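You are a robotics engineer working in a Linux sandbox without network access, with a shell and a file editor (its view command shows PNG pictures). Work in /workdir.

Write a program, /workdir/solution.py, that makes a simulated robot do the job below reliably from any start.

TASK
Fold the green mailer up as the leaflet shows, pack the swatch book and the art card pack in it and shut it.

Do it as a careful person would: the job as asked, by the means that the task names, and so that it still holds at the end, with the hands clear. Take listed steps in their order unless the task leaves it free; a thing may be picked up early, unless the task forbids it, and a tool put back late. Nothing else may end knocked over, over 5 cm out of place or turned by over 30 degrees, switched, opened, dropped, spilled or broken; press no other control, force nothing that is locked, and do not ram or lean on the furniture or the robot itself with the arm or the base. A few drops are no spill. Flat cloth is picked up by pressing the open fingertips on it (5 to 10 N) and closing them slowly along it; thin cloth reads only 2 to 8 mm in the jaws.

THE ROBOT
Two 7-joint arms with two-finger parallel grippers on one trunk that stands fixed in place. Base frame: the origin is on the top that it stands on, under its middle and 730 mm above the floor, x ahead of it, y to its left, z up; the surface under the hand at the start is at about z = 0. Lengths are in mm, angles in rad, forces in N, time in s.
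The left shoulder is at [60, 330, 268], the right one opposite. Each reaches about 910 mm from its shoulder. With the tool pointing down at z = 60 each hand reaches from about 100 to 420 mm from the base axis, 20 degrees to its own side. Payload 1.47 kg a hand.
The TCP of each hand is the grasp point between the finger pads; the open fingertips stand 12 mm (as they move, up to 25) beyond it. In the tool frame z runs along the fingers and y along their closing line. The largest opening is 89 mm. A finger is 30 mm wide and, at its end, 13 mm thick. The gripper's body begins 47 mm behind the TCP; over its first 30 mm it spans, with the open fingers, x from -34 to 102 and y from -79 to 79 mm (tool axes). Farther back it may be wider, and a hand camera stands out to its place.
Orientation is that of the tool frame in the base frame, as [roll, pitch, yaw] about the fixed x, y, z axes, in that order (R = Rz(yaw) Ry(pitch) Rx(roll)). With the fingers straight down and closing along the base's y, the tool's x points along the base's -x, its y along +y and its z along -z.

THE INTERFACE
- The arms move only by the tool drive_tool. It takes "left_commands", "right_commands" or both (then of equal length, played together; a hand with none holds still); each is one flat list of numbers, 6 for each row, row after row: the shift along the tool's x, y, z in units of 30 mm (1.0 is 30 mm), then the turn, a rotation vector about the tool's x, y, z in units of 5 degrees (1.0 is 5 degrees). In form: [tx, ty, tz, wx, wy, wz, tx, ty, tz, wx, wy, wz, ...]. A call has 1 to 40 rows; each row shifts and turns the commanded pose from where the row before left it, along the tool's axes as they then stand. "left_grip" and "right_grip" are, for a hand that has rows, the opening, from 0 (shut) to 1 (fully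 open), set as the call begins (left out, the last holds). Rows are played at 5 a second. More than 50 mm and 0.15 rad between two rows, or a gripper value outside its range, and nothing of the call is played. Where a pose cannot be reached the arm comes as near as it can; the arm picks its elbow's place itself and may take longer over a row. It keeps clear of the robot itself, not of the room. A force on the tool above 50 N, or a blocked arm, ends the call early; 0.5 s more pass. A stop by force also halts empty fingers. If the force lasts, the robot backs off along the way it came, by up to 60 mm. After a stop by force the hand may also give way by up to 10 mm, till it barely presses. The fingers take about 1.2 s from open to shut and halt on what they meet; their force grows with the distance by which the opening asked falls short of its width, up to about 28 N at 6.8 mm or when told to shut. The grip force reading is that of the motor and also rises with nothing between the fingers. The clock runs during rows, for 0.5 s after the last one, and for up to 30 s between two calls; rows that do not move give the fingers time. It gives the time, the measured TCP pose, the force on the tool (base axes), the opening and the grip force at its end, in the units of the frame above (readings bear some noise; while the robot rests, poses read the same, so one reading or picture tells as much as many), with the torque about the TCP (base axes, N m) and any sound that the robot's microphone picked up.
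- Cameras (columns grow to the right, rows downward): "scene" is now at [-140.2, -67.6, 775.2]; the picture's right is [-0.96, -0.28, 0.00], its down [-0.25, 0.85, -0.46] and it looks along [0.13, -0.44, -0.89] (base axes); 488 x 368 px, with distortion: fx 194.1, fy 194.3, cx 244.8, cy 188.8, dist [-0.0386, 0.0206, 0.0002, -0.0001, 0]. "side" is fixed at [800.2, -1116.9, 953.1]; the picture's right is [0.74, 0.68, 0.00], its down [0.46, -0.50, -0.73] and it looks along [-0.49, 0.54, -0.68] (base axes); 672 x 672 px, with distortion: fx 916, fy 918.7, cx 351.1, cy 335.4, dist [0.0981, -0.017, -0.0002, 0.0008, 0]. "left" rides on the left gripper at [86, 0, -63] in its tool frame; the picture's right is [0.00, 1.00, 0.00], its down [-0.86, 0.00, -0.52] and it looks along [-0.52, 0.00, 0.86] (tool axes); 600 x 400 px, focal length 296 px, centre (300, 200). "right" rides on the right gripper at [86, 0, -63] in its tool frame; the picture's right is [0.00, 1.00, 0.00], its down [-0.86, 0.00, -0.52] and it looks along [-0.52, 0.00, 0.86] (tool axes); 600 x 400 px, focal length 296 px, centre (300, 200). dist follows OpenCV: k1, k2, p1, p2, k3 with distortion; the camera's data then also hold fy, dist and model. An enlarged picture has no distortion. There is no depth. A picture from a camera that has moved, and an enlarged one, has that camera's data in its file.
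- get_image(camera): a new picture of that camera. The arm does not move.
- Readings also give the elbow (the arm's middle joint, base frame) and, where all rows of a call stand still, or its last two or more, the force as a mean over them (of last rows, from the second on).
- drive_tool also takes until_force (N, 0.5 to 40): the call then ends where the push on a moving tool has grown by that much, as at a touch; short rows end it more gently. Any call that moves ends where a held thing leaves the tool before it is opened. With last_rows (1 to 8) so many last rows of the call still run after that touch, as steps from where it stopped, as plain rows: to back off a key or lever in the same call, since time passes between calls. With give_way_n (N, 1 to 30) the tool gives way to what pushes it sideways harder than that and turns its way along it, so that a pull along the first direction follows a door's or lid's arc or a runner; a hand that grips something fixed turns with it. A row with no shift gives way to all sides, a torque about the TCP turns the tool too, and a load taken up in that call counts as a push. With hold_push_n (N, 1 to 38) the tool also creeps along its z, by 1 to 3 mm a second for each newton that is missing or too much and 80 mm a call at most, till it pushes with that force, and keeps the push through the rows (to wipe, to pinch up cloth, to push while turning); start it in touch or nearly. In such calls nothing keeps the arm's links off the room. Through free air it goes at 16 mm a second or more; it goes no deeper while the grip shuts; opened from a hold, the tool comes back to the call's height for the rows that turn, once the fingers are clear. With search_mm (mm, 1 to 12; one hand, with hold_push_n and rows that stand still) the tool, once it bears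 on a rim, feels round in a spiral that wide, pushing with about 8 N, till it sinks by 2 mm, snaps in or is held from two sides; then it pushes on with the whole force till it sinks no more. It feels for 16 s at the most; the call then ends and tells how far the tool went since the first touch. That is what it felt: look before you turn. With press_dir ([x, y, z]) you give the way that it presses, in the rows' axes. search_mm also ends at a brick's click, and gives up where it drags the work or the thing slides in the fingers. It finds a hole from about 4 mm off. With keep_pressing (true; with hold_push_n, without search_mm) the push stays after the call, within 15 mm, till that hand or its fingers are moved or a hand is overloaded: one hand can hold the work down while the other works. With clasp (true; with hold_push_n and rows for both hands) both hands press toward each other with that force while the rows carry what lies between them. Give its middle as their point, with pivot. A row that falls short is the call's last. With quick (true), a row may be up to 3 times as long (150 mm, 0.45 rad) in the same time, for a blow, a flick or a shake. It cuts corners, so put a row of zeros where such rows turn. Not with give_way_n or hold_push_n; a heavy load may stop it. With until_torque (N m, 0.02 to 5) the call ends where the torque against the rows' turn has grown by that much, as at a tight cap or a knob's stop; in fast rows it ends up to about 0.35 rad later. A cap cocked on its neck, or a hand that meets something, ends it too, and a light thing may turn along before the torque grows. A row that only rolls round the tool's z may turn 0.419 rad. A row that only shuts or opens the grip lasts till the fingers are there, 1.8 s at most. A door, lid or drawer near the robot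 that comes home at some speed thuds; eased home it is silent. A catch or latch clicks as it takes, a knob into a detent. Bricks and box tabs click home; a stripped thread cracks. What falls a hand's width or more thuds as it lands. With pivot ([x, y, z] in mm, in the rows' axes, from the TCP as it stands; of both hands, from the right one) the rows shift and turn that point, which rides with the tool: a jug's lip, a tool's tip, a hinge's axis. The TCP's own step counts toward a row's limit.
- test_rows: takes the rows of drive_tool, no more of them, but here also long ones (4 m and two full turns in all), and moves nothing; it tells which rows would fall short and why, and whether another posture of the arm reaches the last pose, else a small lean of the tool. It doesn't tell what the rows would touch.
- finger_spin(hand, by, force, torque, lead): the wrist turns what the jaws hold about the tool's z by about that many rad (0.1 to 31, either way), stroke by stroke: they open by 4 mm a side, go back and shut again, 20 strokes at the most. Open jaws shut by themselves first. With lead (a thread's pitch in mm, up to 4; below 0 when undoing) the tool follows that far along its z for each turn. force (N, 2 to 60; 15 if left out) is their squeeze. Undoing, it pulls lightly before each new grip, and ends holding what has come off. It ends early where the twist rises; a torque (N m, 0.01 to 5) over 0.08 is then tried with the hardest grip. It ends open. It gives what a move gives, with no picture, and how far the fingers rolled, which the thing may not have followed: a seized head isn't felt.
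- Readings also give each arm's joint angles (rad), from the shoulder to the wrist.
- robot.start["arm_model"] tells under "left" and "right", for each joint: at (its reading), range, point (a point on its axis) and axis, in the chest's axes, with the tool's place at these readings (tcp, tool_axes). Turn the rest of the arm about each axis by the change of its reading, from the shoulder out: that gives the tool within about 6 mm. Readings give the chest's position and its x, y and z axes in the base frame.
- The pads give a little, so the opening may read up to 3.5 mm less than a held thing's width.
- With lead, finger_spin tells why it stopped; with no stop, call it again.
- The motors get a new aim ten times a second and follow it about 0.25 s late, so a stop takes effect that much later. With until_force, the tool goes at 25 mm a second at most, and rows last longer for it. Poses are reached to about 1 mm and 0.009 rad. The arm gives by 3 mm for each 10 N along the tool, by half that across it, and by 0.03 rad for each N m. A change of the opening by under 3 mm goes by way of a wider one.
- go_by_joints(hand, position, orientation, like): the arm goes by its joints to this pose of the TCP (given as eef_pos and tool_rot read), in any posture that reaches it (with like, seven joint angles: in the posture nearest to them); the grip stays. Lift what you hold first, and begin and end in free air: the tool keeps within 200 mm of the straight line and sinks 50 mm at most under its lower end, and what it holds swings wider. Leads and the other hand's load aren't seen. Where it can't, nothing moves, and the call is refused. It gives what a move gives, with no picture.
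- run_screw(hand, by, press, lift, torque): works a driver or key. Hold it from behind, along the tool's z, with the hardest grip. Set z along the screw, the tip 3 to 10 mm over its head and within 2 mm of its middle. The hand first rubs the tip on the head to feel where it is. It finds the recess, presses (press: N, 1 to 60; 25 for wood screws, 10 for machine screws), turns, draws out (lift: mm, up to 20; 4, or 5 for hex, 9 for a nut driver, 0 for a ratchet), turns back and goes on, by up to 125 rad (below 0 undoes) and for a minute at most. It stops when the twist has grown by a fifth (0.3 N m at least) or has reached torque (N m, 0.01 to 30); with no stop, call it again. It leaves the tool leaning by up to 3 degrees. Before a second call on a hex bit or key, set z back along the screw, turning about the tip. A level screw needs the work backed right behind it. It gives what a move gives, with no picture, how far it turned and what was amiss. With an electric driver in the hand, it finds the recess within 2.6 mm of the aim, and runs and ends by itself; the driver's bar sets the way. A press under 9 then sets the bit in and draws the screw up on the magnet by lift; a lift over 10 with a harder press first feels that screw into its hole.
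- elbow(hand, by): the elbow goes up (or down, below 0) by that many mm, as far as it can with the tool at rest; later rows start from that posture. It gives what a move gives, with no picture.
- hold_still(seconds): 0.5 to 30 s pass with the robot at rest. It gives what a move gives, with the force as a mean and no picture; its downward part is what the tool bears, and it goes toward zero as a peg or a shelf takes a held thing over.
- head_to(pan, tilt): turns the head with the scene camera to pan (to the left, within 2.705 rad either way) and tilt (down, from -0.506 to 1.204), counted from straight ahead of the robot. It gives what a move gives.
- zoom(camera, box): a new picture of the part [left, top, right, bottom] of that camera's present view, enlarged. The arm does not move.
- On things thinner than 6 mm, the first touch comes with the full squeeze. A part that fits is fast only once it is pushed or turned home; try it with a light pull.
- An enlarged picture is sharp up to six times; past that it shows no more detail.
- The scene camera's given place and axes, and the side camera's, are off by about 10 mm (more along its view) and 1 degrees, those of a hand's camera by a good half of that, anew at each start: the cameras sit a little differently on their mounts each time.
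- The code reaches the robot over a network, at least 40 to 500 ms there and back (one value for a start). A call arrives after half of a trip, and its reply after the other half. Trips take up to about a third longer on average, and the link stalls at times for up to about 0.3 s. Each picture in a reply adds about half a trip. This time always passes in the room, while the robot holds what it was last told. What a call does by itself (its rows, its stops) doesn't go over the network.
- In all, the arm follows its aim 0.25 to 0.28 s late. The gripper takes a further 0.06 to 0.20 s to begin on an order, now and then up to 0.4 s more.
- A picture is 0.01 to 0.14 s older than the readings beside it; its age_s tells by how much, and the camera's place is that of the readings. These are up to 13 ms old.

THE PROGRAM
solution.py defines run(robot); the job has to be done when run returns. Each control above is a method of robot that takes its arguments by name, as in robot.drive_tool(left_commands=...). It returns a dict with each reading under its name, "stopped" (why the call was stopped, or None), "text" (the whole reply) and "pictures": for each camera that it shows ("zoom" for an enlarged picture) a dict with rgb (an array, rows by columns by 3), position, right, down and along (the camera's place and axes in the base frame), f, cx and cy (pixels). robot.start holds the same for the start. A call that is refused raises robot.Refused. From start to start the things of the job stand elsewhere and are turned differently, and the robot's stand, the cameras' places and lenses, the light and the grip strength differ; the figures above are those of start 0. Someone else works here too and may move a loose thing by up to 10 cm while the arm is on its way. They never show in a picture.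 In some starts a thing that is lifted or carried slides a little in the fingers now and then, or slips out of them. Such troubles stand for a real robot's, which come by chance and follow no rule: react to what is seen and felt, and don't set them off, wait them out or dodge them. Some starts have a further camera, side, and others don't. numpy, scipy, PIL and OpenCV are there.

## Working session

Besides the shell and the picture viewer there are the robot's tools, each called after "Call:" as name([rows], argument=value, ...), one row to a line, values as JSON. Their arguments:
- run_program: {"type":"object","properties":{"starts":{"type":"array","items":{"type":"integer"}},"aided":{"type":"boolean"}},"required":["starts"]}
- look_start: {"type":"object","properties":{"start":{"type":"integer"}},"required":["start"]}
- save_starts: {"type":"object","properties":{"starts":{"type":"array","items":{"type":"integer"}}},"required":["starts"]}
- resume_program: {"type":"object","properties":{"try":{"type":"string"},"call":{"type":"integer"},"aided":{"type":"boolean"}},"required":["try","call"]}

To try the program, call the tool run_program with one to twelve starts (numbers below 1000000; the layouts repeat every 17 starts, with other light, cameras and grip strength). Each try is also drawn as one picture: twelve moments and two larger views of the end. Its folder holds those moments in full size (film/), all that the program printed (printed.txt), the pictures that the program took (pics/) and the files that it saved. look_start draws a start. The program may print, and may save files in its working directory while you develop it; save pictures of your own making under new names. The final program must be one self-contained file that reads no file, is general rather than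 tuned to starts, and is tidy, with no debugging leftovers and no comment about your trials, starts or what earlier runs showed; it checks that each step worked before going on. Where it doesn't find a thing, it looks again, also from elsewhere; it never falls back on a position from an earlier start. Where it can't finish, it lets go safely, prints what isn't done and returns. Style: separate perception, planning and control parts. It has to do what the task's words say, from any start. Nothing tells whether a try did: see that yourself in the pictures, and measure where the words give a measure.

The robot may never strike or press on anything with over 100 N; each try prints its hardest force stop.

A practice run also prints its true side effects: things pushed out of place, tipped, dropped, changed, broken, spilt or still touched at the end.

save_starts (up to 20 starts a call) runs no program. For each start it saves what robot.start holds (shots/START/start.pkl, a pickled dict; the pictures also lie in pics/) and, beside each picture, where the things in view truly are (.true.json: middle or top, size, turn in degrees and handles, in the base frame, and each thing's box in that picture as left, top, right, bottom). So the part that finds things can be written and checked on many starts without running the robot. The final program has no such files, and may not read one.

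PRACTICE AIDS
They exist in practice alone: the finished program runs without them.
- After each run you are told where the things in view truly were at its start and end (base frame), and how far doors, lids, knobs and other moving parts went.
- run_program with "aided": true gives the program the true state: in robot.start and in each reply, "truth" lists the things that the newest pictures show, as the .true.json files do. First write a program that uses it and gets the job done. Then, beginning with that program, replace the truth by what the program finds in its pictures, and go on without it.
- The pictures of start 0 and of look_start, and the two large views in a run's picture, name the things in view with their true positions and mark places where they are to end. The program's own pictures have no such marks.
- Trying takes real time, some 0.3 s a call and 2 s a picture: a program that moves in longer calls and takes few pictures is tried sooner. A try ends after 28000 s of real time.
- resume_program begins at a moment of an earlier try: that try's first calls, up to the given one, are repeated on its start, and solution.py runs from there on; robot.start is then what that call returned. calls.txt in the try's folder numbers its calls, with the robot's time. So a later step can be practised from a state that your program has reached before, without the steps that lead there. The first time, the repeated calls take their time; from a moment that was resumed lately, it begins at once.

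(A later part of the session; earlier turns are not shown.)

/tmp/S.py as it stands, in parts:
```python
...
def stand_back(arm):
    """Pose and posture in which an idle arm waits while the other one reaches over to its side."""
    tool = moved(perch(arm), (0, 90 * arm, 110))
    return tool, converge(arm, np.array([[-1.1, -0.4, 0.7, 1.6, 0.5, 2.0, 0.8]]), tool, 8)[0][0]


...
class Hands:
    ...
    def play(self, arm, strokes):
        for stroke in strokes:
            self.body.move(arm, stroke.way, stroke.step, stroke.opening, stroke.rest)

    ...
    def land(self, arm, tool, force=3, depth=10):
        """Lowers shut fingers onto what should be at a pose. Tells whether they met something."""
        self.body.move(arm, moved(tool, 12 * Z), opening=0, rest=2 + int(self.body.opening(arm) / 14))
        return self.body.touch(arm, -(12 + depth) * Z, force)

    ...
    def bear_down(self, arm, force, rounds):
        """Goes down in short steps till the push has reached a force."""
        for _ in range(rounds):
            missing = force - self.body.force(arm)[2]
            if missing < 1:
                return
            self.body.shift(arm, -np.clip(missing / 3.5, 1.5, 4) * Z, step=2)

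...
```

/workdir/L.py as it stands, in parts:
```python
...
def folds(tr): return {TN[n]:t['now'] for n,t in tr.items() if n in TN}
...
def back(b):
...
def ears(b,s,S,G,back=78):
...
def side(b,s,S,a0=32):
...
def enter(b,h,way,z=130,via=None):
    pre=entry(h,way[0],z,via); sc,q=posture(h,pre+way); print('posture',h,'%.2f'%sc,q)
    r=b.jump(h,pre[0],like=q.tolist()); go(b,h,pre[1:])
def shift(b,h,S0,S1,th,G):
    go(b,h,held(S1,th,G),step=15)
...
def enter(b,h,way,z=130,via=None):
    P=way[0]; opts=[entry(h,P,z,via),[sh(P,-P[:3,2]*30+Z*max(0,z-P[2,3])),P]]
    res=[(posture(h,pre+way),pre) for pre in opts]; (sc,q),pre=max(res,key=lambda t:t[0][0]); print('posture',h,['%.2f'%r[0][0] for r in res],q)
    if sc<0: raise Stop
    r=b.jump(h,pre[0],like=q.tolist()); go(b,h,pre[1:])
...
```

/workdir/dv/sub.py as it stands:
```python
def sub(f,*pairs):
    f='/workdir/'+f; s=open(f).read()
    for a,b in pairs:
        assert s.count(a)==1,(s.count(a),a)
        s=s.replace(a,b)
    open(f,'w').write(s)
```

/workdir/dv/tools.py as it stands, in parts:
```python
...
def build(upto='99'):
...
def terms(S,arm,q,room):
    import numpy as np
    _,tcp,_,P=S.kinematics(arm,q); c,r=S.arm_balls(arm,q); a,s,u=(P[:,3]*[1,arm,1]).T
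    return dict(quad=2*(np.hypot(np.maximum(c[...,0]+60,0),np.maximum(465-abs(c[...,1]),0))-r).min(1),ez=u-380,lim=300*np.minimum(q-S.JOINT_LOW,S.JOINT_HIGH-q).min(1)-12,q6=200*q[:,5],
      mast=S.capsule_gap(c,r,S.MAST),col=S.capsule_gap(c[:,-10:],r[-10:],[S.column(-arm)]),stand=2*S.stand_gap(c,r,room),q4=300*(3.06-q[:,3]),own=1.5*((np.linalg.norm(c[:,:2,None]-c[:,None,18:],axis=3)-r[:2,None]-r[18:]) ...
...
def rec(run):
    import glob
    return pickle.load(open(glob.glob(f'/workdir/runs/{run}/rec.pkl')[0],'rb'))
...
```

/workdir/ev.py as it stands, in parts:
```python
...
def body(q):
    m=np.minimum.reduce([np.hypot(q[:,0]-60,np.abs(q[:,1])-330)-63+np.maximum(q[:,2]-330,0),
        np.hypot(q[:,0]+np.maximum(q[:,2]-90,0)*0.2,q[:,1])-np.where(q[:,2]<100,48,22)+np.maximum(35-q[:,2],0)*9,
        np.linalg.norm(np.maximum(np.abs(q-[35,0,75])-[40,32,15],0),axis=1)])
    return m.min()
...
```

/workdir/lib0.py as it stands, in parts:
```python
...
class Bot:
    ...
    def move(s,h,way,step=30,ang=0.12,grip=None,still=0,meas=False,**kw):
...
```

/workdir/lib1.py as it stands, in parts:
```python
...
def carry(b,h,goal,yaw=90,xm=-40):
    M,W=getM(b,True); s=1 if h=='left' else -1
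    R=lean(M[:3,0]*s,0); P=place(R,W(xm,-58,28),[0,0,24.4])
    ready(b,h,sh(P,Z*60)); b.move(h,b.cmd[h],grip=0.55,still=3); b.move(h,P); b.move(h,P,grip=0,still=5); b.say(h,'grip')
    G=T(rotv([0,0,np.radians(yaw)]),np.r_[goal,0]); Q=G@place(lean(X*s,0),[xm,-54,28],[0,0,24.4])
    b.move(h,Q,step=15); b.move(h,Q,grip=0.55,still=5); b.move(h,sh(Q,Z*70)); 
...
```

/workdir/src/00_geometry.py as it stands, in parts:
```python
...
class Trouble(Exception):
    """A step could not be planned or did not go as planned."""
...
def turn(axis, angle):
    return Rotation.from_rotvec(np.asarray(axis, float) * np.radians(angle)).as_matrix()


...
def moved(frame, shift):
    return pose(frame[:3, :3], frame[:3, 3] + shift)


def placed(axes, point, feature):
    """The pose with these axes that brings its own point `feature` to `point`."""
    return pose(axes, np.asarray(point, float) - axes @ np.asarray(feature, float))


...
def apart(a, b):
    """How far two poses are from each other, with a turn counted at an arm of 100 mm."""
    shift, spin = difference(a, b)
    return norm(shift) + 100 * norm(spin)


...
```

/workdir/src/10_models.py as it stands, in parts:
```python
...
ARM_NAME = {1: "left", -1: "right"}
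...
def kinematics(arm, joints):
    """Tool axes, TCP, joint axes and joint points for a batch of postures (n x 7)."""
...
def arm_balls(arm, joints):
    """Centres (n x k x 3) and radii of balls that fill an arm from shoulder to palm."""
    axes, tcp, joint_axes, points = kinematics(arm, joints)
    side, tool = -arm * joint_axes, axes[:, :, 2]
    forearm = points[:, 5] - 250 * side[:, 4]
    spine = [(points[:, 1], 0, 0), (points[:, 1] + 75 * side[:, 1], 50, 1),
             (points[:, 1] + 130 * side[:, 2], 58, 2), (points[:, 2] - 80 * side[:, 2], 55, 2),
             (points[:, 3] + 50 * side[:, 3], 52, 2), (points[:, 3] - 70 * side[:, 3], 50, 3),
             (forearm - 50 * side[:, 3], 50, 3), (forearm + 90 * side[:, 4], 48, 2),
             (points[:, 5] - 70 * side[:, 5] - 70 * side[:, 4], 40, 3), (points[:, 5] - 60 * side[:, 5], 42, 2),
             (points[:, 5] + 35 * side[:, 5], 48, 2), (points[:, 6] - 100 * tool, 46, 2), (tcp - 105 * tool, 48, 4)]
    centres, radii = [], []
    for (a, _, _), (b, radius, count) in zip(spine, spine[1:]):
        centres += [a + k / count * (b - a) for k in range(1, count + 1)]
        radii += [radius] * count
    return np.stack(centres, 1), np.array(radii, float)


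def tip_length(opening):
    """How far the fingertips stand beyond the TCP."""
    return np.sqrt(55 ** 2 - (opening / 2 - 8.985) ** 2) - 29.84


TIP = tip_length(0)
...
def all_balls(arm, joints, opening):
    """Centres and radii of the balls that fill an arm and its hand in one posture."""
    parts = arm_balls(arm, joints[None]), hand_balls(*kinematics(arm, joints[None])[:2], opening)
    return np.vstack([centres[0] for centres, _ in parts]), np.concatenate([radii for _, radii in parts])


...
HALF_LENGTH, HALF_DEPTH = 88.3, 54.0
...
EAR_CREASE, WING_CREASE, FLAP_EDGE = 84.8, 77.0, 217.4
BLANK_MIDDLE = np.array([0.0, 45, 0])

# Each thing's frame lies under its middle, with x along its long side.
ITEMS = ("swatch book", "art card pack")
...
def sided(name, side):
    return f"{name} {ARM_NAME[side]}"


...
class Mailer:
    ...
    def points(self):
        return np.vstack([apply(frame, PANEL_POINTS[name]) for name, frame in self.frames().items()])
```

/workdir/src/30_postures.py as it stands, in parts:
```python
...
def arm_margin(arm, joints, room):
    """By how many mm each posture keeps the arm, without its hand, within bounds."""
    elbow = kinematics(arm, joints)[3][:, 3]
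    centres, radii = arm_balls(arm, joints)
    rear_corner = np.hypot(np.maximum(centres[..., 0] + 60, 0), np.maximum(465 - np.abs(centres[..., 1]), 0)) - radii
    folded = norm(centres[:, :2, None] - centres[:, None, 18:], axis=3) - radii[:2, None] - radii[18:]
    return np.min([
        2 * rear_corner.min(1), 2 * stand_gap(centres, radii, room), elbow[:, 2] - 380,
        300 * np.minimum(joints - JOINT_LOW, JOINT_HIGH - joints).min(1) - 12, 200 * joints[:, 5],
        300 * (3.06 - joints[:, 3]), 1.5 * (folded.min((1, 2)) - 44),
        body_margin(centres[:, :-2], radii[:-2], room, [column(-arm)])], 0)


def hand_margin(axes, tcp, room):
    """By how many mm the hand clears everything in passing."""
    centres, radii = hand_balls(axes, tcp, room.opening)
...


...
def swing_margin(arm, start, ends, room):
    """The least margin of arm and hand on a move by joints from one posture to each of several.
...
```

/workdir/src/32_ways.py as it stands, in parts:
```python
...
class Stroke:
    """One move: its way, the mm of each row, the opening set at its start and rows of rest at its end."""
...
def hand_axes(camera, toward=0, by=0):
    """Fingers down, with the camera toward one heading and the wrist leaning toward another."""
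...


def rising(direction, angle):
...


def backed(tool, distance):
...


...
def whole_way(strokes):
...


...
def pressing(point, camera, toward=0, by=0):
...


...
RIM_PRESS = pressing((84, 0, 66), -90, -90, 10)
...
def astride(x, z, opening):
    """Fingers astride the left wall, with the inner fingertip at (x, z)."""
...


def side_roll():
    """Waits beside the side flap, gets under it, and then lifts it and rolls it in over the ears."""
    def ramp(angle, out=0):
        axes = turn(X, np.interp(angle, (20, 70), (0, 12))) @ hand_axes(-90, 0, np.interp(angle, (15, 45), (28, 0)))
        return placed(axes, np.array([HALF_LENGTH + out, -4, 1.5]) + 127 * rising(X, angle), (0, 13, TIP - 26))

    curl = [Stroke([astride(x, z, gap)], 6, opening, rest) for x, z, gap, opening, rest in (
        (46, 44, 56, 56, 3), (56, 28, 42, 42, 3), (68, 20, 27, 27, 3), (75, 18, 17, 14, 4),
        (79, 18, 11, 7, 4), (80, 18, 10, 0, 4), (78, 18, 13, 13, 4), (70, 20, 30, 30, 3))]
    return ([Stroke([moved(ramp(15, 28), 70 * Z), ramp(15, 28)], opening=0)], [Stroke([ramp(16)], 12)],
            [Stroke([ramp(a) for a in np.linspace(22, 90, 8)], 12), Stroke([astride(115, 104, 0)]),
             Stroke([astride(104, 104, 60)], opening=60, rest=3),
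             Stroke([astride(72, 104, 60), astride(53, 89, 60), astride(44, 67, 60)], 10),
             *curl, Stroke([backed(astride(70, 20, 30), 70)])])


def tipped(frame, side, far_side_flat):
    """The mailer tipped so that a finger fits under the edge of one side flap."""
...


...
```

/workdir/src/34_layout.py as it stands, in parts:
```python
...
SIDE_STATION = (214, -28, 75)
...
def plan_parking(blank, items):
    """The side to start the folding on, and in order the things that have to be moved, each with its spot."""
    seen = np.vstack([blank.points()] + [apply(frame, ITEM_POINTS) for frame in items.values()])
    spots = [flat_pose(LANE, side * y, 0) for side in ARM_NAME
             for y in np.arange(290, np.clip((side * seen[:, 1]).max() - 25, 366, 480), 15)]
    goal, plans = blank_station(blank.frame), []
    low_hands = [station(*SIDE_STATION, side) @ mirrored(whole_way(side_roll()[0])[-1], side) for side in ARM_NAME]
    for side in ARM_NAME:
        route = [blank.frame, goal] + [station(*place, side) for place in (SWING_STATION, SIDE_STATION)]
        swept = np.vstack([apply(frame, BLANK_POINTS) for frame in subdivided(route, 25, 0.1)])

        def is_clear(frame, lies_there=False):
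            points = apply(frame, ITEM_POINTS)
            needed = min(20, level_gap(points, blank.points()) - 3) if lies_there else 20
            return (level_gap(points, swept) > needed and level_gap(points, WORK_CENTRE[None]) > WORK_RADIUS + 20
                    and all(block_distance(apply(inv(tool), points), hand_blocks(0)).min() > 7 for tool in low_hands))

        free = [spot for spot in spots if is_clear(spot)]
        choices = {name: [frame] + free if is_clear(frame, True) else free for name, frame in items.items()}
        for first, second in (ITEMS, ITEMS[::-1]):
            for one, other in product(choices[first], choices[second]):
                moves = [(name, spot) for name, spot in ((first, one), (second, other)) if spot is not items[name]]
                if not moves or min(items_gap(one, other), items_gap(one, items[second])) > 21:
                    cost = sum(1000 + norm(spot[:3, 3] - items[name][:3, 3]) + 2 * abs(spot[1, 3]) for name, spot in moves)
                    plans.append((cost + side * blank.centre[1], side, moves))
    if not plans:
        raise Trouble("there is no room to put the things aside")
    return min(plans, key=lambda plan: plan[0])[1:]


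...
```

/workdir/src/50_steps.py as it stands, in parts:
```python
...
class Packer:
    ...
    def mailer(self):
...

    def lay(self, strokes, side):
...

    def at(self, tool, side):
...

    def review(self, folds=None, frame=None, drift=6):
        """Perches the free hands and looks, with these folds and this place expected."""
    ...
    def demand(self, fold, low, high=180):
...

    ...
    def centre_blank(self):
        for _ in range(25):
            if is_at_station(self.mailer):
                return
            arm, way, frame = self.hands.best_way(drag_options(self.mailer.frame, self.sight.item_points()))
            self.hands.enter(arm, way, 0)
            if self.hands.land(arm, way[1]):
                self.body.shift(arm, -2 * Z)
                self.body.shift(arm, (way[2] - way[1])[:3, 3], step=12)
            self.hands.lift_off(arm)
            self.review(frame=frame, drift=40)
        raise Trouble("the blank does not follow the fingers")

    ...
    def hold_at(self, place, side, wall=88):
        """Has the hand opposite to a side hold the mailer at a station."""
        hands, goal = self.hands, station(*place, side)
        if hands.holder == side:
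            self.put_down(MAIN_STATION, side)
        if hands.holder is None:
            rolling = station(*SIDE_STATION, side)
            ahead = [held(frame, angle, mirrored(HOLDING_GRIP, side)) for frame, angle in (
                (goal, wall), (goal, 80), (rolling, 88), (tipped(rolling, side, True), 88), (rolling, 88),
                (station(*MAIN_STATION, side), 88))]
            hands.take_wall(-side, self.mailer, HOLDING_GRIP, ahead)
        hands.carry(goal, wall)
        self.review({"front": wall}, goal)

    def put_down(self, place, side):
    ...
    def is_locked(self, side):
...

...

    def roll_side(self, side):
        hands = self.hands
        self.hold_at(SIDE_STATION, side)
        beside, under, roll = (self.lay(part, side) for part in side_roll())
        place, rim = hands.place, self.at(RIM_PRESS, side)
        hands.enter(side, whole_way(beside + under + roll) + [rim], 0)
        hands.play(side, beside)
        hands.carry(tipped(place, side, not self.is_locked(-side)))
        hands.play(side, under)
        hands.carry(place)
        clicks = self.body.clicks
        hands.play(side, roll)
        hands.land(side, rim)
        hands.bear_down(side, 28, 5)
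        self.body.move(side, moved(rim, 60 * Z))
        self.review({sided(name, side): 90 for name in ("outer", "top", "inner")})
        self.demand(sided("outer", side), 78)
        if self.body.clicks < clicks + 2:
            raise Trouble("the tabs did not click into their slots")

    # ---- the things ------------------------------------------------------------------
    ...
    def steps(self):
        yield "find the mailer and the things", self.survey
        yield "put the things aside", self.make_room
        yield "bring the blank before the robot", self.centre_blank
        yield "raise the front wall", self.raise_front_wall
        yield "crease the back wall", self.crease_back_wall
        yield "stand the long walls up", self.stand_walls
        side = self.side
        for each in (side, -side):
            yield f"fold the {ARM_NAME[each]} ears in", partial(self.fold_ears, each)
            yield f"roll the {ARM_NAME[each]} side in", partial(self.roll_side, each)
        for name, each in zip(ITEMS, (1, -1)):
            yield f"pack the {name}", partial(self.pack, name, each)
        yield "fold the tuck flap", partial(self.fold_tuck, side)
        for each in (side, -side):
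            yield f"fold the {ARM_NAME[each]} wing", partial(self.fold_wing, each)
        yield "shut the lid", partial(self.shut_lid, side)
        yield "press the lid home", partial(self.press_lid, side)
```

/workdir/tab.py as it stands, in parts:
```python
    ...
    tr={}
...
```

```bash
cd /workdir; cut -c1-260 runs/075_start0/log.txt; echo; sed -n '/== 1/,$p' runs/075_start4/log.txt | cut -c1-260; ls runs/075_start0; sed -n 15,30p runs/075_start0/calls.txt | cut -c1-300
```

```text
1 find the maile go_by l p[359, 188, 380] w89 F[0, 0, 0][0, 0, 0]  
2 find the maile drive r p[226, -394, 276] w89 F[0, 0, 0][0, 0, -1]  
3 find the maile go_by r p[359, -187, 380] w89 F[0, 1, 1][0, 0, 1]  
== 0 @0 find the mailer and th F2 (239,-383,114)  
15 put the things go_by r p[359, -278, 491] w89 F[0, 0, 1][0, 0, 0]  
16 put the things go_by l p[206, 52, 183] w89 F[0, 0, 0][0, 0, 0]  
17 put the things drive l p[49, -100, 161] w72 F[0, 0, -1][0, 0, -1]  left hand out of reach, approached as far as the arm can: row 8 (row 8: the arm would meet the other arm; short by 8.0 mm and 0.0 rad)
18 put the things drive l p[50, -99, 161] w72 F[0, 0, 0][0, -1, 0]  left hand out of reach, approached as far as the arm can: row 1 (row 1: the arm would meet the other arm; short by 18.0 mm and 0.0 rad)
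19 put the things drive l p[50, -100, 161] w72 F[0, 0, 0][0, -1, 0]  left hand out of reach, approached as far as the arm can: row 1 (row 1: the arm would meet the other arm; short by 19.0 mm and 0.0 rad)
20 put the things drive l p[50, -100, 161] w72 F[0, 0, 0][0, 0, 1]  left hand out of reach, approached as far as the arm can: row 1 (row 1: the arm would meet the other arm; short by 18.0 mm and 0.0 rad)
21 put the things drive l p[50, -100, 161] w72 F[0, -1, 0][0, 0, 0]  left hand out of reach, approached as far as the arm can: row 1 (row 1: the arm would meet the other arm; short by 19.0 mm and 0.0 rad)
22 put the things drive l p[50, -100, 161] w72 F[0, 0, 1][1, 0, -1]  left hand out of reach, approached as far as the arm can: row 1 (row 1: the arm would meet the other arm; short by 20.0 mm and 0.0 rad)
== 1 @14 put the things aside F1 (239,-383,114)  TROUBLE the left hand was stopped again and again
== true (239,-383,114) 
26 put the things drive l p[50, -100, 161] w82 F[0, 0, -1][0, 0, 0]  
27 put the things drive l p[66, -108, 223] w82 F[0, 1, 0][1, -1, 1]  left hand out of reach, approached as far as the arm can: row 7 (row 7: the arm would meet the other arm; short by 10.0 mm and 0.0 rad)
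28 put the things drive l p[66, -108, 223] w82 F[0, 0, -1][-1, -1, 1]  left hand out of reach, approached as far as the arm can: row 1 (row 1: the arm would meet the other arm; short by 10.0 mm and 0.0 rad)
29 put the things go_by l p[359, 186, 381] w82 F[0, 1, 0][-1, 0, 0]  
30 put the things go_by r p[359, -188, 381] w89 F[1, 0, 0][0, -1, 0]  
36 put the things go_by r p[359, -277, 491] w89 F[-1, -1, -1][0, 0, -1]  
== 1 @25 put the things aside F1 (239,-383,114)  TROUBLE the left arm has no clear way
== true (239,-383,114) 

== 1 @14 put the things aside F2 (75,-149,-166)  
30 bring the blan go_by r p[359, -278, 490] w89 F[0, 0, 0][0, 0, 0]  
31 bring the blan go_by l p[21, -116, 130] w67 F[0, 0, 0][0, 0, 0]  
32 bring the blan drive l p[21, -116, 98] w0 F[0, 0, 0][0, 0, -1]  
33 bring the blan drive l p[20, -116, 38] w0 F[0, 0, 0][-1, 0, 1]  
34 bring the blan drive l p[20, -116, 27] w0 F[0, 0, 1][2, 1, 0] stopped in row 6 (left hand): the force on the tool changed  
35 bring the blan drive l p[20, -116, 27] w0 F[0, 2, 6][0, 0, 0]  
36 bring the blan drive l p[164, -45, 27] w0 F[-3, 1, 7][0, 1, 0]  
37 bring the blan drive l p[164, -45, 106] w0 F[0, -1, 0][0, 0, 0]  
38 bring the blan drive l p[164, -46, 147] w0 F[0, 0, 0][0, -1, 1]  
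39 bring the blan go_by l p[358, 188, 381] w0 F[0, 0, 1][0, 0, 0]  
40 bring the blan drive l p[359, 188, 381] w0 F[1, 0, 0][-1, 0, 0]  
41 bring the blan go_by r p[359, -188, 381] w89 F[1, 0, 1][0, 1, 0]  
45 bring the blan go_by r p[359, -278, 491] w89 F[-1, 1, 0][0, 0, 0]  
46 bring the blan go_by l p[89, -92, 130] w0 F[-1, 0, 0][0, 0, 0]  
47 bring the blan drive l p[89, -92, 96] w0 F[0, 1, 0][-2, 1, 1]  
48 bring the blan drive l p[88, -91, 37] w0 F[-1, 0, -1][0, 0, 0]  
49 bring the blan drive l p[89, -91, 28] w0 F[0, 1, 0][0, 0, 0] stopped in row 6 (left hand): the force on the tool changed  
50 bring the blan drive l p[89, -91, 27] w0 F[-1, 2, 5][0, 0, 1]  
51 bring the blan drive l p[221, 0, 27] w0 F[-3, -1, 4][0, -1, -1]  
52 bring the blan drive l p[221, -1, 108] w0 F[1, 0, 0][0, 0, 0]  
53 bring the blan go_by l p[360, 188, 381] w0 F[0, 0, -1][0, 0, 0]  
54 bring the blan go_by r p[359, -187, 380] w89 F[0, 0, 0][0, 0, 0]  
58 bring the blan go_by r p[190, -148, 130] w89 F[0, 0, -1][0, 0, 1]  
59 bring the blan drive r p[190, -148, 97] w0 F[0, 0, 0][1, 1, 0]  
60 bring the blan drive r p[191, -148, 39] w0 F[0, 0, 1][1, 0, 0]  
61 bring the blan drive r p[191, -148, 30] w0 F[0, -2, 0][0, 0, 2] stopped in row 5 (right hand): the force on the tool changed 
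62 bring the blan drive r p[191, -148, 30] w0 F[0, 0, 0][-2, -2, 7]  
63 bring the blan drive r p[189, -58, 30] w0 F[0, 0, 0][0, 0, 0] stopped in row 9 (right hand): the force on the tool passed  
== 2 @29 bring the blank before F8 (187,-90,-178)  TROUBLE stopped in row 9 (right hand): the force on the tool passed its limit at 50 N (the reading
== true (186,-67,-178) 
67 bring the blan drive r p[196, -41, 103] w0 F[0, 0, 0][-1, 0, 0]  
68 bring the blan go_by r p[359, -188, 381] w0 F[0, 0, 0][-1, 0, 0]  
72 bring the blan go_by r p[359, -277, 491] w0 F[0, 2, 0][0, 0, 0]  
73 bring the blan go_by l p[283, 20, 172] w0 F[0, 0, 0][0, 1, 0]  
74 bring the blan drive l p[213, -204, 97] w0 F[0, 0, 1][-1, 0, 0]  
75 bring the blan drive l p[212, -204, 39] w0 F[-1, 0, 0][0, -1, 0]  
76 bring the blan drive l p[212, -203, 27] w0 F[0, 1, 0][-1, 0, 0] stopped in row 6 (left hand): the force on the tool changed  
77 bring the blan drive l p[212, -203, 27] w0 F[0, 1, 5][0, 1, 1]  
78 bring the blan drive l p[130, -145, 27] w0 F[2, -1, 6][0, 0, 0]  
79 bring the blan drive l p[130, -146, 108] w0 F[0, 0, 0][1, 0, 0]  
80 bring the blan go_by l p[359, 188, 381] w0 F[0, 0, 0][0, 1, 0]  
81 bring the blan go_by r p[359, -188, 380] w0 F[0, 0, 0][0, 0, 0]  
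85 bring the blan go_by r p[312, -20, 130] w0 F[0, 0, 0][0, 0, 0]  
86 bring the blan drive r p[313, -20, 98] w0 F[0, 0, 0][0, 1, 0]  
87 bring the blan drive r p[312, -21, 39] w0 F[0, 1, 0][0, 0, 0]  
88 bring the blan drive r p[312, -21, 28] w0 F[0, 0, 0][-1, 0, 0] stopped in row 6 (right hand): the force on the tool changed 
89 bring the blan drive r p[312, -21, 27] w0 F[0, 0, 0][-1, -2, 5]  
90 bring the blan drive r p[325, -119, 27] w0 F[0, 0, 0][0, 2, 7]  
91 bring the blan drive r p[326, -119, 106] w0 F[0, 0, 1][0, 0, 0]  
92 bring the blan go_by r p[360, -188, 381] w0 F[-1, -1, 0][0, 0, 0]  
96 bring the blan go_by r p[359, -277, 490] w0 F[0, 0, 0][0, 0, 0]  
97 bring the blan go_by l p[235, 51, 172] w0 F[0, 1, 1][0, 1, 0]  
98 bring the blan drive l p[92, -127, 97] w0 F[0, 0, 0][1, 1, 0]  
99 bring the blan drive l p[94, -127, 40] w0 F[1, 0, 1][0, -1, 0]  
100 bring the blan drive l p[94, -127, 27] w0 F[-1, 0, 0][0, 0, 1] stopped in row 7 (left hand): the force on the tool changed  
101 bring the blan drive l p[94, -127, 27] w0 F[0, 2, 4][0, 0, 1]  
102 bring the blan drive l p[103, -78, 27] w0 F[0, -2, 6][1, 0, 0]  
103 bring the blan drive l p[103, -79, 106] w0 F[0, 0, 0][0, 0, 0]  
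104 bring the blan go_by l p[359, 188, 381] w0 F[0, 0, 0][0, 1, 0]  
105 bring the blan go_by r p[359, -188, 380] w0 F[0, -1, 0][1, 0, -1]  
109 bring the blan go_by r p[359, -277, 491] w0 F[0, 0, 0][0, 1, 0]  
110 bring the blan go_by l p[340, -69, 130] w0 F[0, 0, -1][0, -1, -1]  
111 bring the blan drive l p[340, -69, 97] w0 F[-1, 0, 0][0, -1, 0]  
112 bring the blan drive l p[340, -68, 38] w0 F[0, 0, 1][1, 0, 0]  
113 bring the blan drive l p[340, -69, 27] w0 F[-1, 0, 2][0, 0, 0] stopped in row 6 (left hand): the force on the tool changed  
114 bring the blan drive l p[340, -69, 27] w0 F[0, 1, 4][0, 0, 0]  
115 bring the blan drive l p[318, -166, 27] w0 F[1, 3, 7][0, -1, 0]  
116 bring the blan drive l p[318, -165, 108] w0 F[0, 0, 0][0, 0, 0]  
117 bring the blan drive l p[318, -165, 146] w0 F[-1, 1, -1][0, 0, 0]  
118 bring the blan go_by l p[360, 188, 381] w0 F[0, 0, 0][0, 0, 0]  
119 bring the blan go_by r p[359, -188, 381] w0 F[0, 1, 0][0, 0, -1]  
123 bring the blan go_by r p[359, -277, 491] w0 F[0, 0, -1][0, 1, -1]  
124 bring the blan go_by l p[263, 35, 172] w0 F[0, 1, 0][0, 0, 0]  
125 bring the blan drive l p[164, -169, 98] w0 F[0, 0, 0][0, 1, 0]  
126 bring the blan drive l p[163, -167, 40] w0 F[0, 0, 0][0, 0, -1]  
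127 bring the blan drive l p[165, -168, 27] w0 F[-2, 1, 1][0, -1, 0] stopped in row 7 (left hand): the force on the tool changed  
128 bring the blan drive l p[164, -168, 27] w0 F[0, 0, 4][0, 0, 0]  
129 bring the blan drive l p[184, 61, 27] w0 F[-1, -2, 7][0, -1, -1]  
130 bring the blan drive l p[180, 61, 107] w0 F[1, -1, 0][-1, 0, 0]  
131 bring the blan go_by l p[360, 188, 381] w0 F[0, 1, -1][0, 0, 0]  
132 bring the blan go_by r p[359, -188, 380] w0 F[0, 1, 0][-1, 0, 1]  
136 bring the blan go_by r p[359, -277, 491] w0 F[0, -1, 0][0, 0, -1]  
137 bring the blan go_by l p[336, -42, 130] w0 F[-1, 0, 0][0, 0, -1]  
138 bring the blan drive l p[336, -43, 96] w0 F[1, -1, 0][0, 0, -1]  
139 bring the blan drive l p[338, -42, 38] w0 F[0, 0, 0][0, 1, 0]  
140 bring the blan drive l p[337, -42, 27] w0 F[-1, 0, 0][0, -1, 0] stopped in row 6 (left hand): the force on the tool changed  
141 bring the blan drive l p[337, -42, 27] w0 F[-2, 1, 3][0, -1, -2]  
142 bring the blan drive l p[334, -143, 27] w0 F[0, 3, 5][0, 0, -1]  
143 bring the blan drive l p[334, -142, 108] w0 F[0, 0, 0][0, -1, 0]  
144 bring the blan drive l p[334, -141, 148] w0 F[0, 0, 0][0, 0, -1]  
145 bring the blan go_by l p[359, 188, 381] w0 F[0, 0, 0][0, 0, 1]  
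146 bring the blan go_by r p[359, -187, 380] w0 F[0, -1, 0][0, 0, 0]  
150 bring the blan go_by r p[338, -94, 130] w0 F[0, 0, 1][0, 0, 1]  
151 bring the blan drive r p[338, -95, 98] w0 F[0, 0, 0][0, 0, 0]  
152 bring the blan drive r p[338, -96, 40] w0 F[1, -1, 0][0, 0, -1]  
153 bring the blan drive r p[339, -94, 27] w0 F[0, 0, 0][1, 0, 1] stopped in row 7 (right hand): the force on the tool changed 
154 bring the blan drive r p[339, -94, 27] w0 F[0, -1, 0][1, -1, 4]  
155 bring the blan drive r p[326, -194, 27] w0 F[-1, 0, 0][-1, 3, 8]  
156 bring the blan drive r p[326, -195, 107] w0 F[0, -1, 0][1, 0, -1]  
157 bring the blan go_by r p[359, -188, 381] w0 F[0, 0, 1][0, 0, 0]  
161 bring the blan go_by r p[359, -278, 491] w0 F[0, -1, 0][0, 0, -1]  
162 bring the blan go_by l p[268, 31, 172] w0 F[1, 0, 0][-1, -1, 0]  
163 bring the blan drive l p[177, -172, 131] w0 F[0, 0, 1][0, 0, -1]  left hand out of reach, approached as far as the arm can: row 8 (row 8: the arm would meet the other arm; short by 6.0 mm and 0.0 rad)
164 bring the blan drive l p[178, -177, 98] w0 F[-1, 1, 0][-1, -1, 0]  
165 bring the blan drive l p[178, -177, 40] w0 F[-1, 0, 0][1, 0, 1]  
166 bring the blan drive l p[179, -179, 27] w0 F[-1, -1, 2][0, 1, 0] stopped in row 7 (left hand): the force on the tool changed  
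167 bring the blan drive l p[179, -179, 27] w0 F[0, 0, 4][0, 0, 1]  
168 bring the blan drive l p[160, -20, 27] w0 F[0, -2, 5][0, -1, 0]  
169 bring the blan drive l p[159, -19, 108] w0 F[-1, 0, 0][1, 0, -1]  
170 bring the blan go_by l p[359, 188, 381] w0 F[1, 0, 1][0, 0, 0]  
171 bring the blan go_by r p[359, -188, 381] w0 F[1, 0, -1][0, 0, 1]  
175 bring the blan go_by r p[359, -278, 491] w0 F[1, 1, 0][0, 1, 1]  
176 bring the blan go_by l p[250, 34, 172] w0 F[0, 0, 0][0, 0, 0]  
177 bring the blan drive l p[144, -144, 136] w0 F[0, 0, -1][-1, -1, 0]  left hand out of reach, approached as far as the arm can: row 8 (row 8: the arm would meet the other arm; short by 3.0 mm and 0.0 rad)
178 bring the blan drive l p[144, -144, 136] w0 F[0, 0, 0][0, 0, -1]  left hand out of reach, approached as far as the arm can: row 1 (row 1: the arm would meet the other arm; short by 28.0 mm and 0.0 rad)
179 bring the blan drive l p[144, -144, 136] w0 F[0, 0, 0][0, 0, 0]  left hand out of reach, approached as far as the arm can: row 1 (row 1: the arm would meet the other arm; short by 19.0 mm and 0.0 rad)
180 bring the blan drive l p[144, -144, 136] w0 F[0, 0, 0][1, 0, 0]  left hand out of reach, approached as far as the arm can: row 1 (row 1: the arm would meet the other arm; short by 19.0 mm and 0.0 rad)
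181 bring the blan drive l p[144, -144, 136] w0 F[-1, 0, 0][-1, 0, 0]  left hand out of reach, approached as far as the arm can: row 1 (row 1: the arm would meet the other arm; short by 18.0 mm and 0.0 rad)
182 bring the blan drive l p[144, -144, 136] w0 F[0, 0, 0][0, 0, 0]  left hand out of reach, approached as far as the arm can: row 1 (row 1: the arm would meet the other arm; short by 19.0 mm and 0.0 rad)
== 2 @66 bring the blank before F8 (193,-39,147)  TROUBLE the left hand was stopped again and again
== true (193,-39,147) 
calls.txt
film.png
log.txt
printed.txt
rec.pkl
solution.py
15 41.3 s go_by_joints
16 46.3 s go_by_joints
17 48.6 s drive_tool
18 49.4 s drive_tool
19 50.3 s drive_tool
20 51.1 s drive_tool
21 52.0 s drive_tool
22 52.8 s drive_tool
23 52.9 s zoom
24 53.2 s zoom
25 53.5 s zoom
26 55.0 s drive_tool
27 57.1 s drive_tool
28 57.9 s drive_tool
29 60.9 s go_by_joints
30 63.1 s go_by_joints
```

```bash
cd /workdir; export OMP_NUM_THREADS=1 OPENBLAS_NUM_THREADS=1; cat > /tmp/a.py <<'E'
import sys; sys.path.insert(0,'/workdir/dv')
from tools import *
import numpy as np
S=build('59')
print('stand_back',S.stand_back(-1)[1])
for run in('075_start0','075_start4'):
    R=rec(run)
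    for e in R['events']:
        if e['kind']!='fail': continue
        r=R['V'][e['views'][0]]['reading']; ql,qr=np.array(r['left_joint angles']),np.array(r['right_joint angles'])
        cl,rl=S.all_balls(1,ql,r['left_width']); cr,rr=S.all_balls(-1,qr,r['right_width'])
        D=np.linalg.norm(cl[:,None]-cr,axis=2)-rl[:,None]-rr; i,j=np.unravel_index(D.argmin(),D.shape)
        print(run,e['call'],ql,qr,'gap',D.min().round(),i,j,cl[i],cr[j],r['left_elbow'],r['right_elbow'],np.round(r['left_eef_pos']),len(rl))
E
python3 /tmp/a.py; python3 tab.py | cut -c1-200
```

```text
stand_back [-1.05 -0.39  0.66  1.53  0.49  2.2   0.71]
075_start0 25 [0.46 0.11 1.05 2.17 0.15 1.07 0.23] [-0.98 -0.37  0.62  1.53  0.48  2.19  0.73] gap 36.0 31 0 [  96.91 -190.88  214.79] [ 122.25 -288.16  268.  ] [91.0, 261.1, 555.7] [45.7, -258.7, 555.9] [  50. -100.  161.] 38
075_start0 40 [ 0.05 -0.39  0.12  2.    0.36  1.7   1.1 ] [-0.95 -0.36  0.61  1.53  0.47  2.18  0.75] gap 382.0 34 35 [421.42 166.36 438.7 ] [ 397.88 -250.15  491.79] [-4.4, 328.4, 558.5] [49.4, -261.9, 559.9] [359. 187. 381.] 38
075_start4 66 [ 0.07 -0.39  0.1   2.    0.35  1.69  1.11] [ 0.07  0.09  1.04  2.62 -0.13  0.74  0.08] gap 192.0 35 23 [354.99 186.01 371.22] [214.32   0.31 271.72] [-4.7, 329.8, 557.5] [109.8, -281.4, 555.2] [360. 188. 381.] 38
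075_start4 185 [ 1.14  0.16  0.26  2.13 -0.05  0.85  1.05] [-0.95 -0.36  0.61  1.53  0.46  2.18  0.74] gap 36.0 34 0 [ 121.56 -201.58  197.55] [ 120.96 -286.31  268.  ] [90.2, 235.6, 548.7] [43.5, -261.2, 555.4] [ 144. -144.  136.] 38
0 M ([239.0, -383.0], 114.0) sw ([101.0, -643.0], -60.0) pk ([17.0, -121.0], 112.0) lf ([-201.0, -443.0], 88.0) L [460.0, -52.0, 254.7] R [68.2, -730.4, 234.6] []
1 M ([318.0, -295.0], 88.0) sw ([184.0, -553.0], 160.0) pk ([190.0, 22.0], 139.0) lf ([-138.0, -410.0], 88.0) L [513.6, -5.2, 238.7] R [68.2, -730.3, 298.6] []
2 M ([247.0, -350.0], 86.0) sw ([134.0, -732.0], 7.0) pk ([139.0, -112.0], 8.0) lf [] L [460.2, -48.4, 212.6] R [68.1, -730.3, 269.9] []
3 M ([265.0, -272.0], 84.0) sw ([247.0, -612.0], -96.0) pk ([94.0, -49.0], 80.0) lf [] L [459.4, -56.2, 212.4] R [68.3, -730.3, 342.6] []
4 M ([75.0, -149.0], -166.0) sw ([200.0, -546.0], 40.0) pk ([144.0, 44.0], 12.0) lf [] L [462.1, -27.9, 285.9] R [68.3, -730.6, 273.2] []
5 M ([178.0, 62.0], 126.0) sw ([309.0, 343.0], -54.0) pk ([288.0, -306.0], -143.0) lf ([491.0, 12.0], -97.0) L [407.8, 219.0, 254.8] R [451.9, -99.8, 238.6] []
6 M ([265.0, -9.0], 92.0) sw ([246.0, -392.0], 88.0) pk ([262.0, 266.0], 38.0) lf [] L [384.9, 71.6, 289.4] R [391.5, -246.6, 329.9] []
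7 M ([214.0, -49.0], 119.0) sw ([284.0, -487.0], -60.0) pk ([18.0, 129.0], 39.0) lf [('pan tray leaflet', [-206.0, -840.0, 393.0])] L [462.1, -24.4, 335.2] R [70.4, -730.4, 232.8] ['pan tray leaflet']
8 M ([272.0, -361.0], 93.0) sw ([200.0, -623.0], 134.0) pk ([161.0, -152.0], -102.0) lf [] L [462.5, -20.4, 301.0] R [68.2, -730.3, 258.9] []
9 M ([256.0, -192.0], 78.0) sw ([104.0, -594.0], 49.0) pk ([38.0, 115.0], 46.0) lf [('pan tray leaflet', [-206.0, -940.0, 393.0]), ('easel leaflet', [-206.0, -940.0, 83.0])] L [459.7, -55.5, 257.0] R 
10 M ([250.0, -441.0], 83.0) sw ([116.0, -681.0], -51.0) pk ([86.0, -160.0], -85.0) lf [] L [462.1, -25.5, 290.3] R [68.2, -730.4, 304.2] []
11 M ([183.0, -136.0], 67.0) sw ([235.0, -498.0], -14.0) pk ([239.0, 204.0], -97.0) lf [] L [455.3, -83.5, 305.8] R [68.3, -730.5, 342.3] []
12 M ([204.0, -270.0], 84.0) sw ([77.0, -607.0], -6.0) pk ([120.0, 33.0], -43.0) lf [] L [456.3, -75.2, 275.6] R [68.3, -730.3, 282.5] []
13 M ([199.0, -258.0], 102.0) sw ([13.0, -612.0], -118.0) pk ([287.0, -50.0], -37.0) lf [] L [386.3, -64.3, 281.1] R [367.2, -520.7, 310.0] []
14 M ([238.0, -333.0], 89.0) sw ([101.0, -591.0], -56.0) pk ([282.0, 37.0], -168.0) lf [('easel leaflet', [-156.0, -990.0, 83.0])] L [462.8, -7.2, 299.5] R [68.3, -730.2, 305.1] ['easel leaflet']
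15 M ([228.0, 437.0], 77.0) sw ([38.0, 677.0], -161.0) pk ([88.0, 101.0], 91.0) lf [] L [68.4, 730.4, 341.0] R [459.7, 54.0, 259.2] []
16 M ([227.0, -238.0], 111.0) sw ([32.0, -529.0], 84.0) pk ([230.0, 24.0], -138.0) lf [] L [461.9, -27.8, 290.0] R [68.2, -730.4, 271.3] []
```

View /workdir/runs/075_start4/film.png

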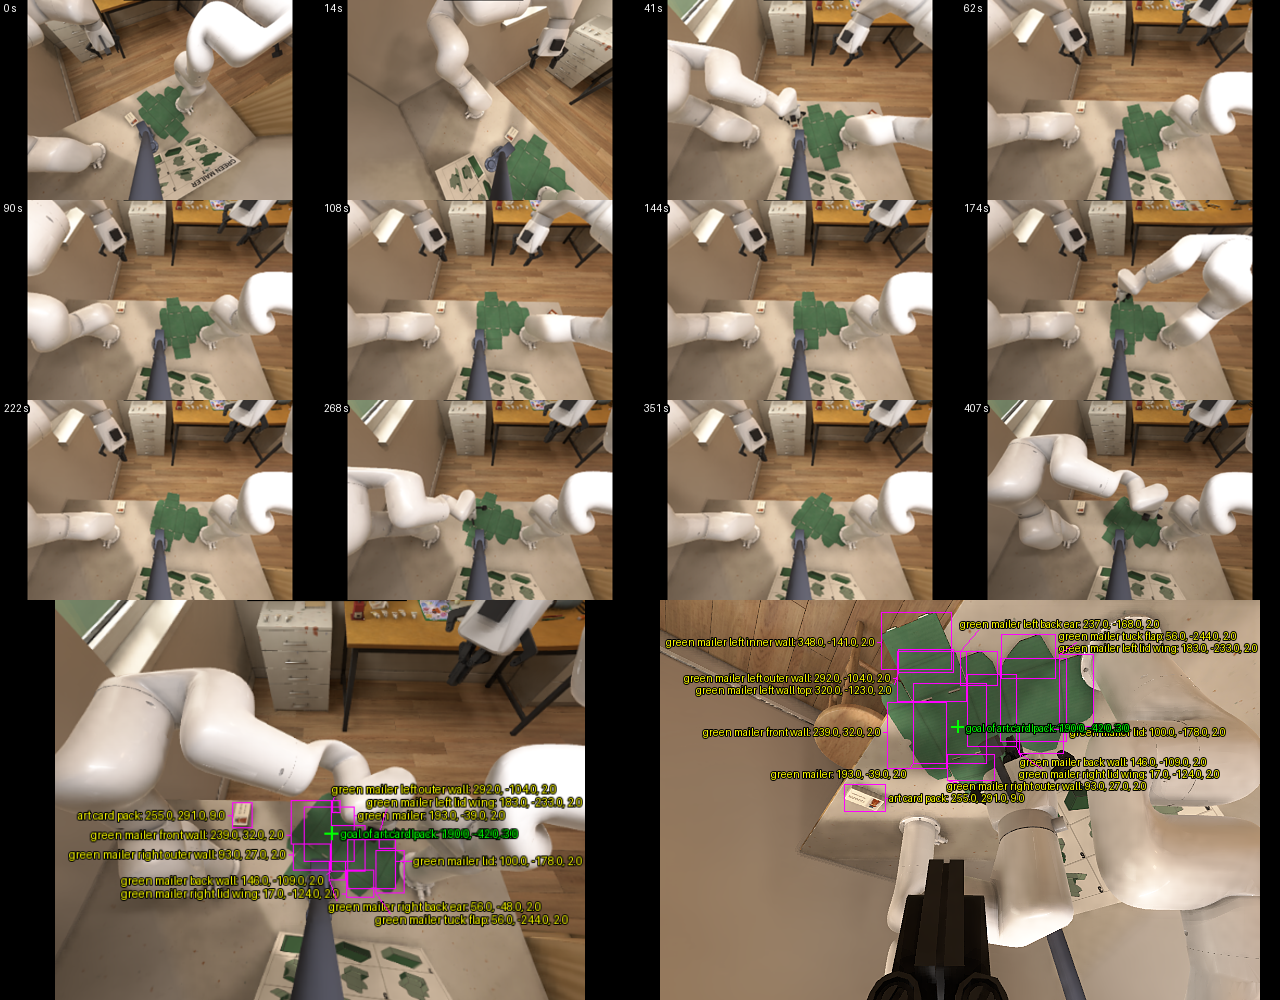

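```bash
cd /workdir; export OMP_NUM_THREADS=1 OPENBLAS_NUM_THREADS=1
cat > /tmp/e.py <<'E'
import sys; sys.path.insert(0,'/workdir/dv')
from sub import sub
sub('src/32_ways.py',
('''def side_roll():
    """Waits beside the side flap, gets under it, and then lifts it and rolls it in over the ears."""
    def ramp(angle, out=0):
        axes = turn(X, np.interp(angle, (20, 70), (0, 12))) @ hand_axes(-90, 0, np.interp(angle, (15, 45), (28, 0)))
        return placed(axes, np.array([HALF_LENGTH + out, -4, 1.5]) + 127 * rising(X, angle), (0, 13, TIP - 26))

    curl = [Stroke([astride(x, z, gap)], 6, opening, rest) for x, z, gap, opening, rest in (
        (46, 44, 56, 56, 3), (56, 28, 42, 42, 3), (68, 20, 27, 27, 3), (75, 18, 17, 14, 4),
        (79, 18, 11, 7, 4), (80, 18, 10, 0, 4), (78, 18, 13, 13, 4), (70, 20, 30, 30, 3))]
    return ([Stroke([moved(ramp(15, 28), 70 * Z), ramp(15, 28)], opening=0)], [Stroke([ramp(16)], 12)],
            [Stroke([ramp(a) for a in np.linspace(22, 90, 8)], 12), Stroke([astride(115, 104, 0)]),
             Stroke([astride(104, 104, 60)], opening=60, rest=3),
             Stroke([astride(72, 104, 60), astride(53, 89, 60), astride(44, 67, 60)], 10),
             *curl, Stroke([backed(astride(70, 20, 30), 70)])])
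''','''def under_flap(angle, out=0):
    """Shut fingers under the end of the left side flap."""
    axes = turn(X, np.interp(angle, (20, 70), (0, 12))) @ hand_axes(-90, 0, np.interp(angle, (15, 45), (28, 0)))
    return placed(axes, np.array([HALF_LENGTH + out, -4, 1.5]) + 127 * rising(X, angle), (0, 13, TIP - 26))


def flap_lift():
    """Waits beside the flat side flap; gets under it; stands it up and lets it spring back."""
    beside, after = under_flap(15, 28), under_flap(30, 15)
    return ([Stroke([moved(beside, 70 * Z), beside], opening=0)], [Stroke([under_flap(16)], 12)],
            [Stroke([under_flap(a) for a in np.linspace(22, 92, 8)], 12),
             Stroke([under_flap(70), under_flap(50), after, moved(after, 80 * Z)], 20)])


def back_nudge():
    """Pushes the lid's wing forward. Only with the back wall upright does its ear fit under the side's rim."""
    behind, ahead = (pressing((117, y, 122), -30, -60, 16) for y in (120, 60))
    return [Stroke([moved(behind, (45, -60, 30)), moved(behind, 45 * X), behind], opening=0), Stroke([ahead], 8),
            Stroke([moved(ahead, 30 * Y)], 4), Stroke([moved(ahead, (45, 30, 0)), moved(ahead, (70, -20, 30))])]


def side_roll(folds):
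    """Takes the left side from these folds to upright, and rolls its end in over the ears."""
    def by_outer_finger(x, z, lean, opening):
        return placed(turn(Y, lean) @ astride(0, 0, 0)[:3, :3], (x, -4, z), (0, opening / 2, tip_length(opening)))

    outer = folds[sided("outer", 1)]
    if outer > 75:
        up = [Stroke([astride(56, 90, 42)], opening=42, rest=3)]
    elif folds[sided("inner", 1)] > 40:
        up = [Stroke([by_outer_finger(160, 110, 36, 86), by_outer_finger(152, 44, 36, 86)], opening=86),
              Stroke([by_outer_finger(90, 44, 36, 86)], 8), Stroke([by_outer_finger(90, 48, 26, 54)], 6, 54, 3)]
    else:
        first = under_flap(max(outer - 20, 16), 12)
        up = [Stroke([moved(first, 70 * Z), first], opening=0),
              Stroke([under_flap(a) for a in np.linspace(max(outer - 10, 22), 90, 6)], 12),
              Stroke([astride(115, 104, 0)]), Stroke([astride(104, 104, 60)], opening=60, rest=3),
              Stroke([astride(72, 104, 60), astride(53, 89, 60), astride(44, 67, 60)], 10)]
    curl = [Stroke([astride(x, z, gap)], 6, opening, rest) for x, z, gap, opening, rest in (
        (46, 44, 56, 56, 3), (56, 28, 42, 42, 3), (68, 20, 27, 27, 3), (75, 18, 17, 14, 4),
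        (79, 18, 11, 7, 4), (80, 18, 10, 0, 4), (78, 18, 13, 13, 4), (70, 20, 30, 30, 3))]
    return up + curl[outer > 75:] + [Stroke([backed(astride(70, 20, 30), 70)])]
'''))
sub('src/34_layout.py',("whole_way(side_roll()[0])[-1]","whole_way(flap_lift()[0])[-1]"))
sub('src/50_steps.py',
('''    def roll_side(self, side):
        hands = self.hands
        self.hold_at(SIDE_STATION, side)
        beside, under, roll = (self.lay(part, side) for part in side_roll())
        place, rim = hands.place, self.at(RIM_PRESS, side)
        hands.enter(side, whole_way(beside + under + roll) + [rim], 0)
        hands.play(side, beside)
        hands.carry(tipped(place, side, not self.is_locked(-side)))
        hands.play(side, under)
        hands.carry(place)
        clicks = self.body.clicks
        hands.play(side, roll)
        hands.land(side, rim)
        hands.bear_down(side, 28, 5)
        self.body.move(side, moved(rim, 60 * Z))
        self.review({sided(name, side): 90 for name in ("outer", "top", "inner")})
        self.demand(sided("outer", side), 78)
        if self.body.clicks < clicks + 2:
            raise Trouble("the tabs did not click into their slots")
''','''    def raise_flap(self, side):
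        hands = self.hands
        self.hold_at(SIDE_STATION, side)
        beside, under, lift = (self.lay(part, side) for part in flap_lift())
        place = hands.place
        hands.enter(side, whole_way(beside + under + lift), 0)
        hands.play(side, beside)
        hands.carry(tipped(place, side, not self.is_locked(-side)))
        hands.play(side, under)
        hands.carry(place)
        hands.play(side, lift)
        self.review({sided("outer", side): 40})
        self.demand(sided("outer", side), 22)

    def roll_side(self, side):
        hands, clicks = self.hands, self.body.clicks
        self.hold_at(SIDE_STATION, side)
        as_left = {sided(name, 1): self.mailer.folds[sided(name, side)] for name in SIDE_PANELS}
        strokes = self.lay(([] if self.is_locked(-side) else back_nudge()) + side_roll(as_left), side)
        rim = self.at(RIM_PRESS, side)
        hands.enter(side, whole_way(strokes) + [rim], strokes[0].opening)
        hands.play(side, strokes)
        hands.land(side, rim)
        hands.bear_down(side, 28, 5)
        self.body.move(side, moved(rim, 60 * Z))
        locked = self.body.clicks >= clicks + 2
        self.review({sided(name, side): a for name, a in zip(SIDE_PANELS, (90, 88, 92) if locked else (48, 33, 68))})
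        self.demand(sided("outer", side), 78)
        if not locked:
            raise Trouble("the tabs did not click into their slots")
'''),
('''            yield f"roll the {ARM''','''            yield f"raise the {ARM_NAME[each]} side flap", partial(self.raise_flap, each)
            yield f"roll the {ARM'''),
('''        hands.carry(goal, wall)
        self.review({"front": wall}, goal)
''','''        elif apart(hands.place, goal) < 6 and hands.wall == wall:
            return
        hands.carry(goal, wall)
        self.review({"front": wall}, goal)
'''),
("self.body.shift(arm, (way[2] - way[1])[:3, 3], step=12)","self.body.shift(arm, (way[2] - way[1])[:3, 3], step=12, until_force=14)"))
sub('src/10_models.py',('BLANK_MIDDLE = np.array([0.0, 45, 0])\n','BLANK_MIDDLE = np.array([0.0, 45, 0])\nSIDE_PANELS = ("outer", "top", "inner")\n'),
("(points[:, 1] + 75 * side[:, 1], 50, 1)","(points[:, 1] + 75 * side[:, 1], 72, 1)"))
sub('src/30_postures.py',("- radii[:2, None] - radii[18:]","- 54 - radii[18:]"))
E
python3 /tmp/e.py; cat > /tmp/a.py <<'E'
import sys; sys.path.insert(0,'/workdir/dv')
from tools import *
import numpy as np
S=build('59')
for q in ([1.5,-0.08,-1.55,1.9,0,1.6,1.57],[1.5,-0.08,-1.55,1.7,0,1.9,1.57],[1.4,-0.1,-1.3,1.9,0.3,1.7,1.2],[1.4,0.1,-1.6,1.9,0.3,1.7,1.2],[1.4,-0.1,-1.4,2.0,0.3,1.7,1.1]):
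    q=np.array([q]); ax,tcp,_,P=S.kinematics(-1,q); c,r=S.arm_balls(-1,q)
    print(q,tcp,P[0,3],c[0,0],{k:round(v[0]) for k,v in terms(S,-1,q,S.BARE_ROOM).items() if v[0]<40},S.hand_margin(ax,tcp,S.BARE_ROOM), S.swing_margin(-1,np.array([0.07,-0.39,0.1,2.,0.35,1.69,1.11]),q,S.BARE_ROOM))
E
python3 /tmp/a.py
```

```text
[[ 1.5  -0.08 -1.55  1.9   0.    1.6   1.57]] [[ 445.79 -349.16  266.48]] [ 110.78 -355.98  560.15] [ -14.81 -324.69  268.  ] {'stand': -27} [-7.68] [-50.48]
[[ 1.5  -0.08 -1.55  1.7   0.    1.9   1.57]] [[ 420.22 -353.71  339.15]] [ 110.78 -355.98  560.15] [ -14.81 -324.69  268.  ] {'stand': -36} [-12.34] [-50.48]
[[ 1.4 -0.1 -1.3  1.9  0.3  1.7  1.2]] [[ 414.61 -220.75  296.32]] [ 107.25 -353.65  560.94] [ -13.91 -317.25  268.  ] {'stand': -16} [66.16] [-41.16]
[[ 1.4  0.1 -1.6  1.9  0.3  1.7  1.2]] [[ 432.1  -327.84  272.92]] [ 116.43 -311.6   559.69] [ -13.91 -317.25  268.  ] {'stand': -36} [3.73] [-26.]
[[ 1.4 -0.1 -1.4  2.   0.3  1.7  1.1]] [[ 394.81 -253.62  262.87]] [ 107.52 -358.87  560.43] [ -13.91 -317.25  268.  ] {'stand': -27} [57.12] [-47.88]
```

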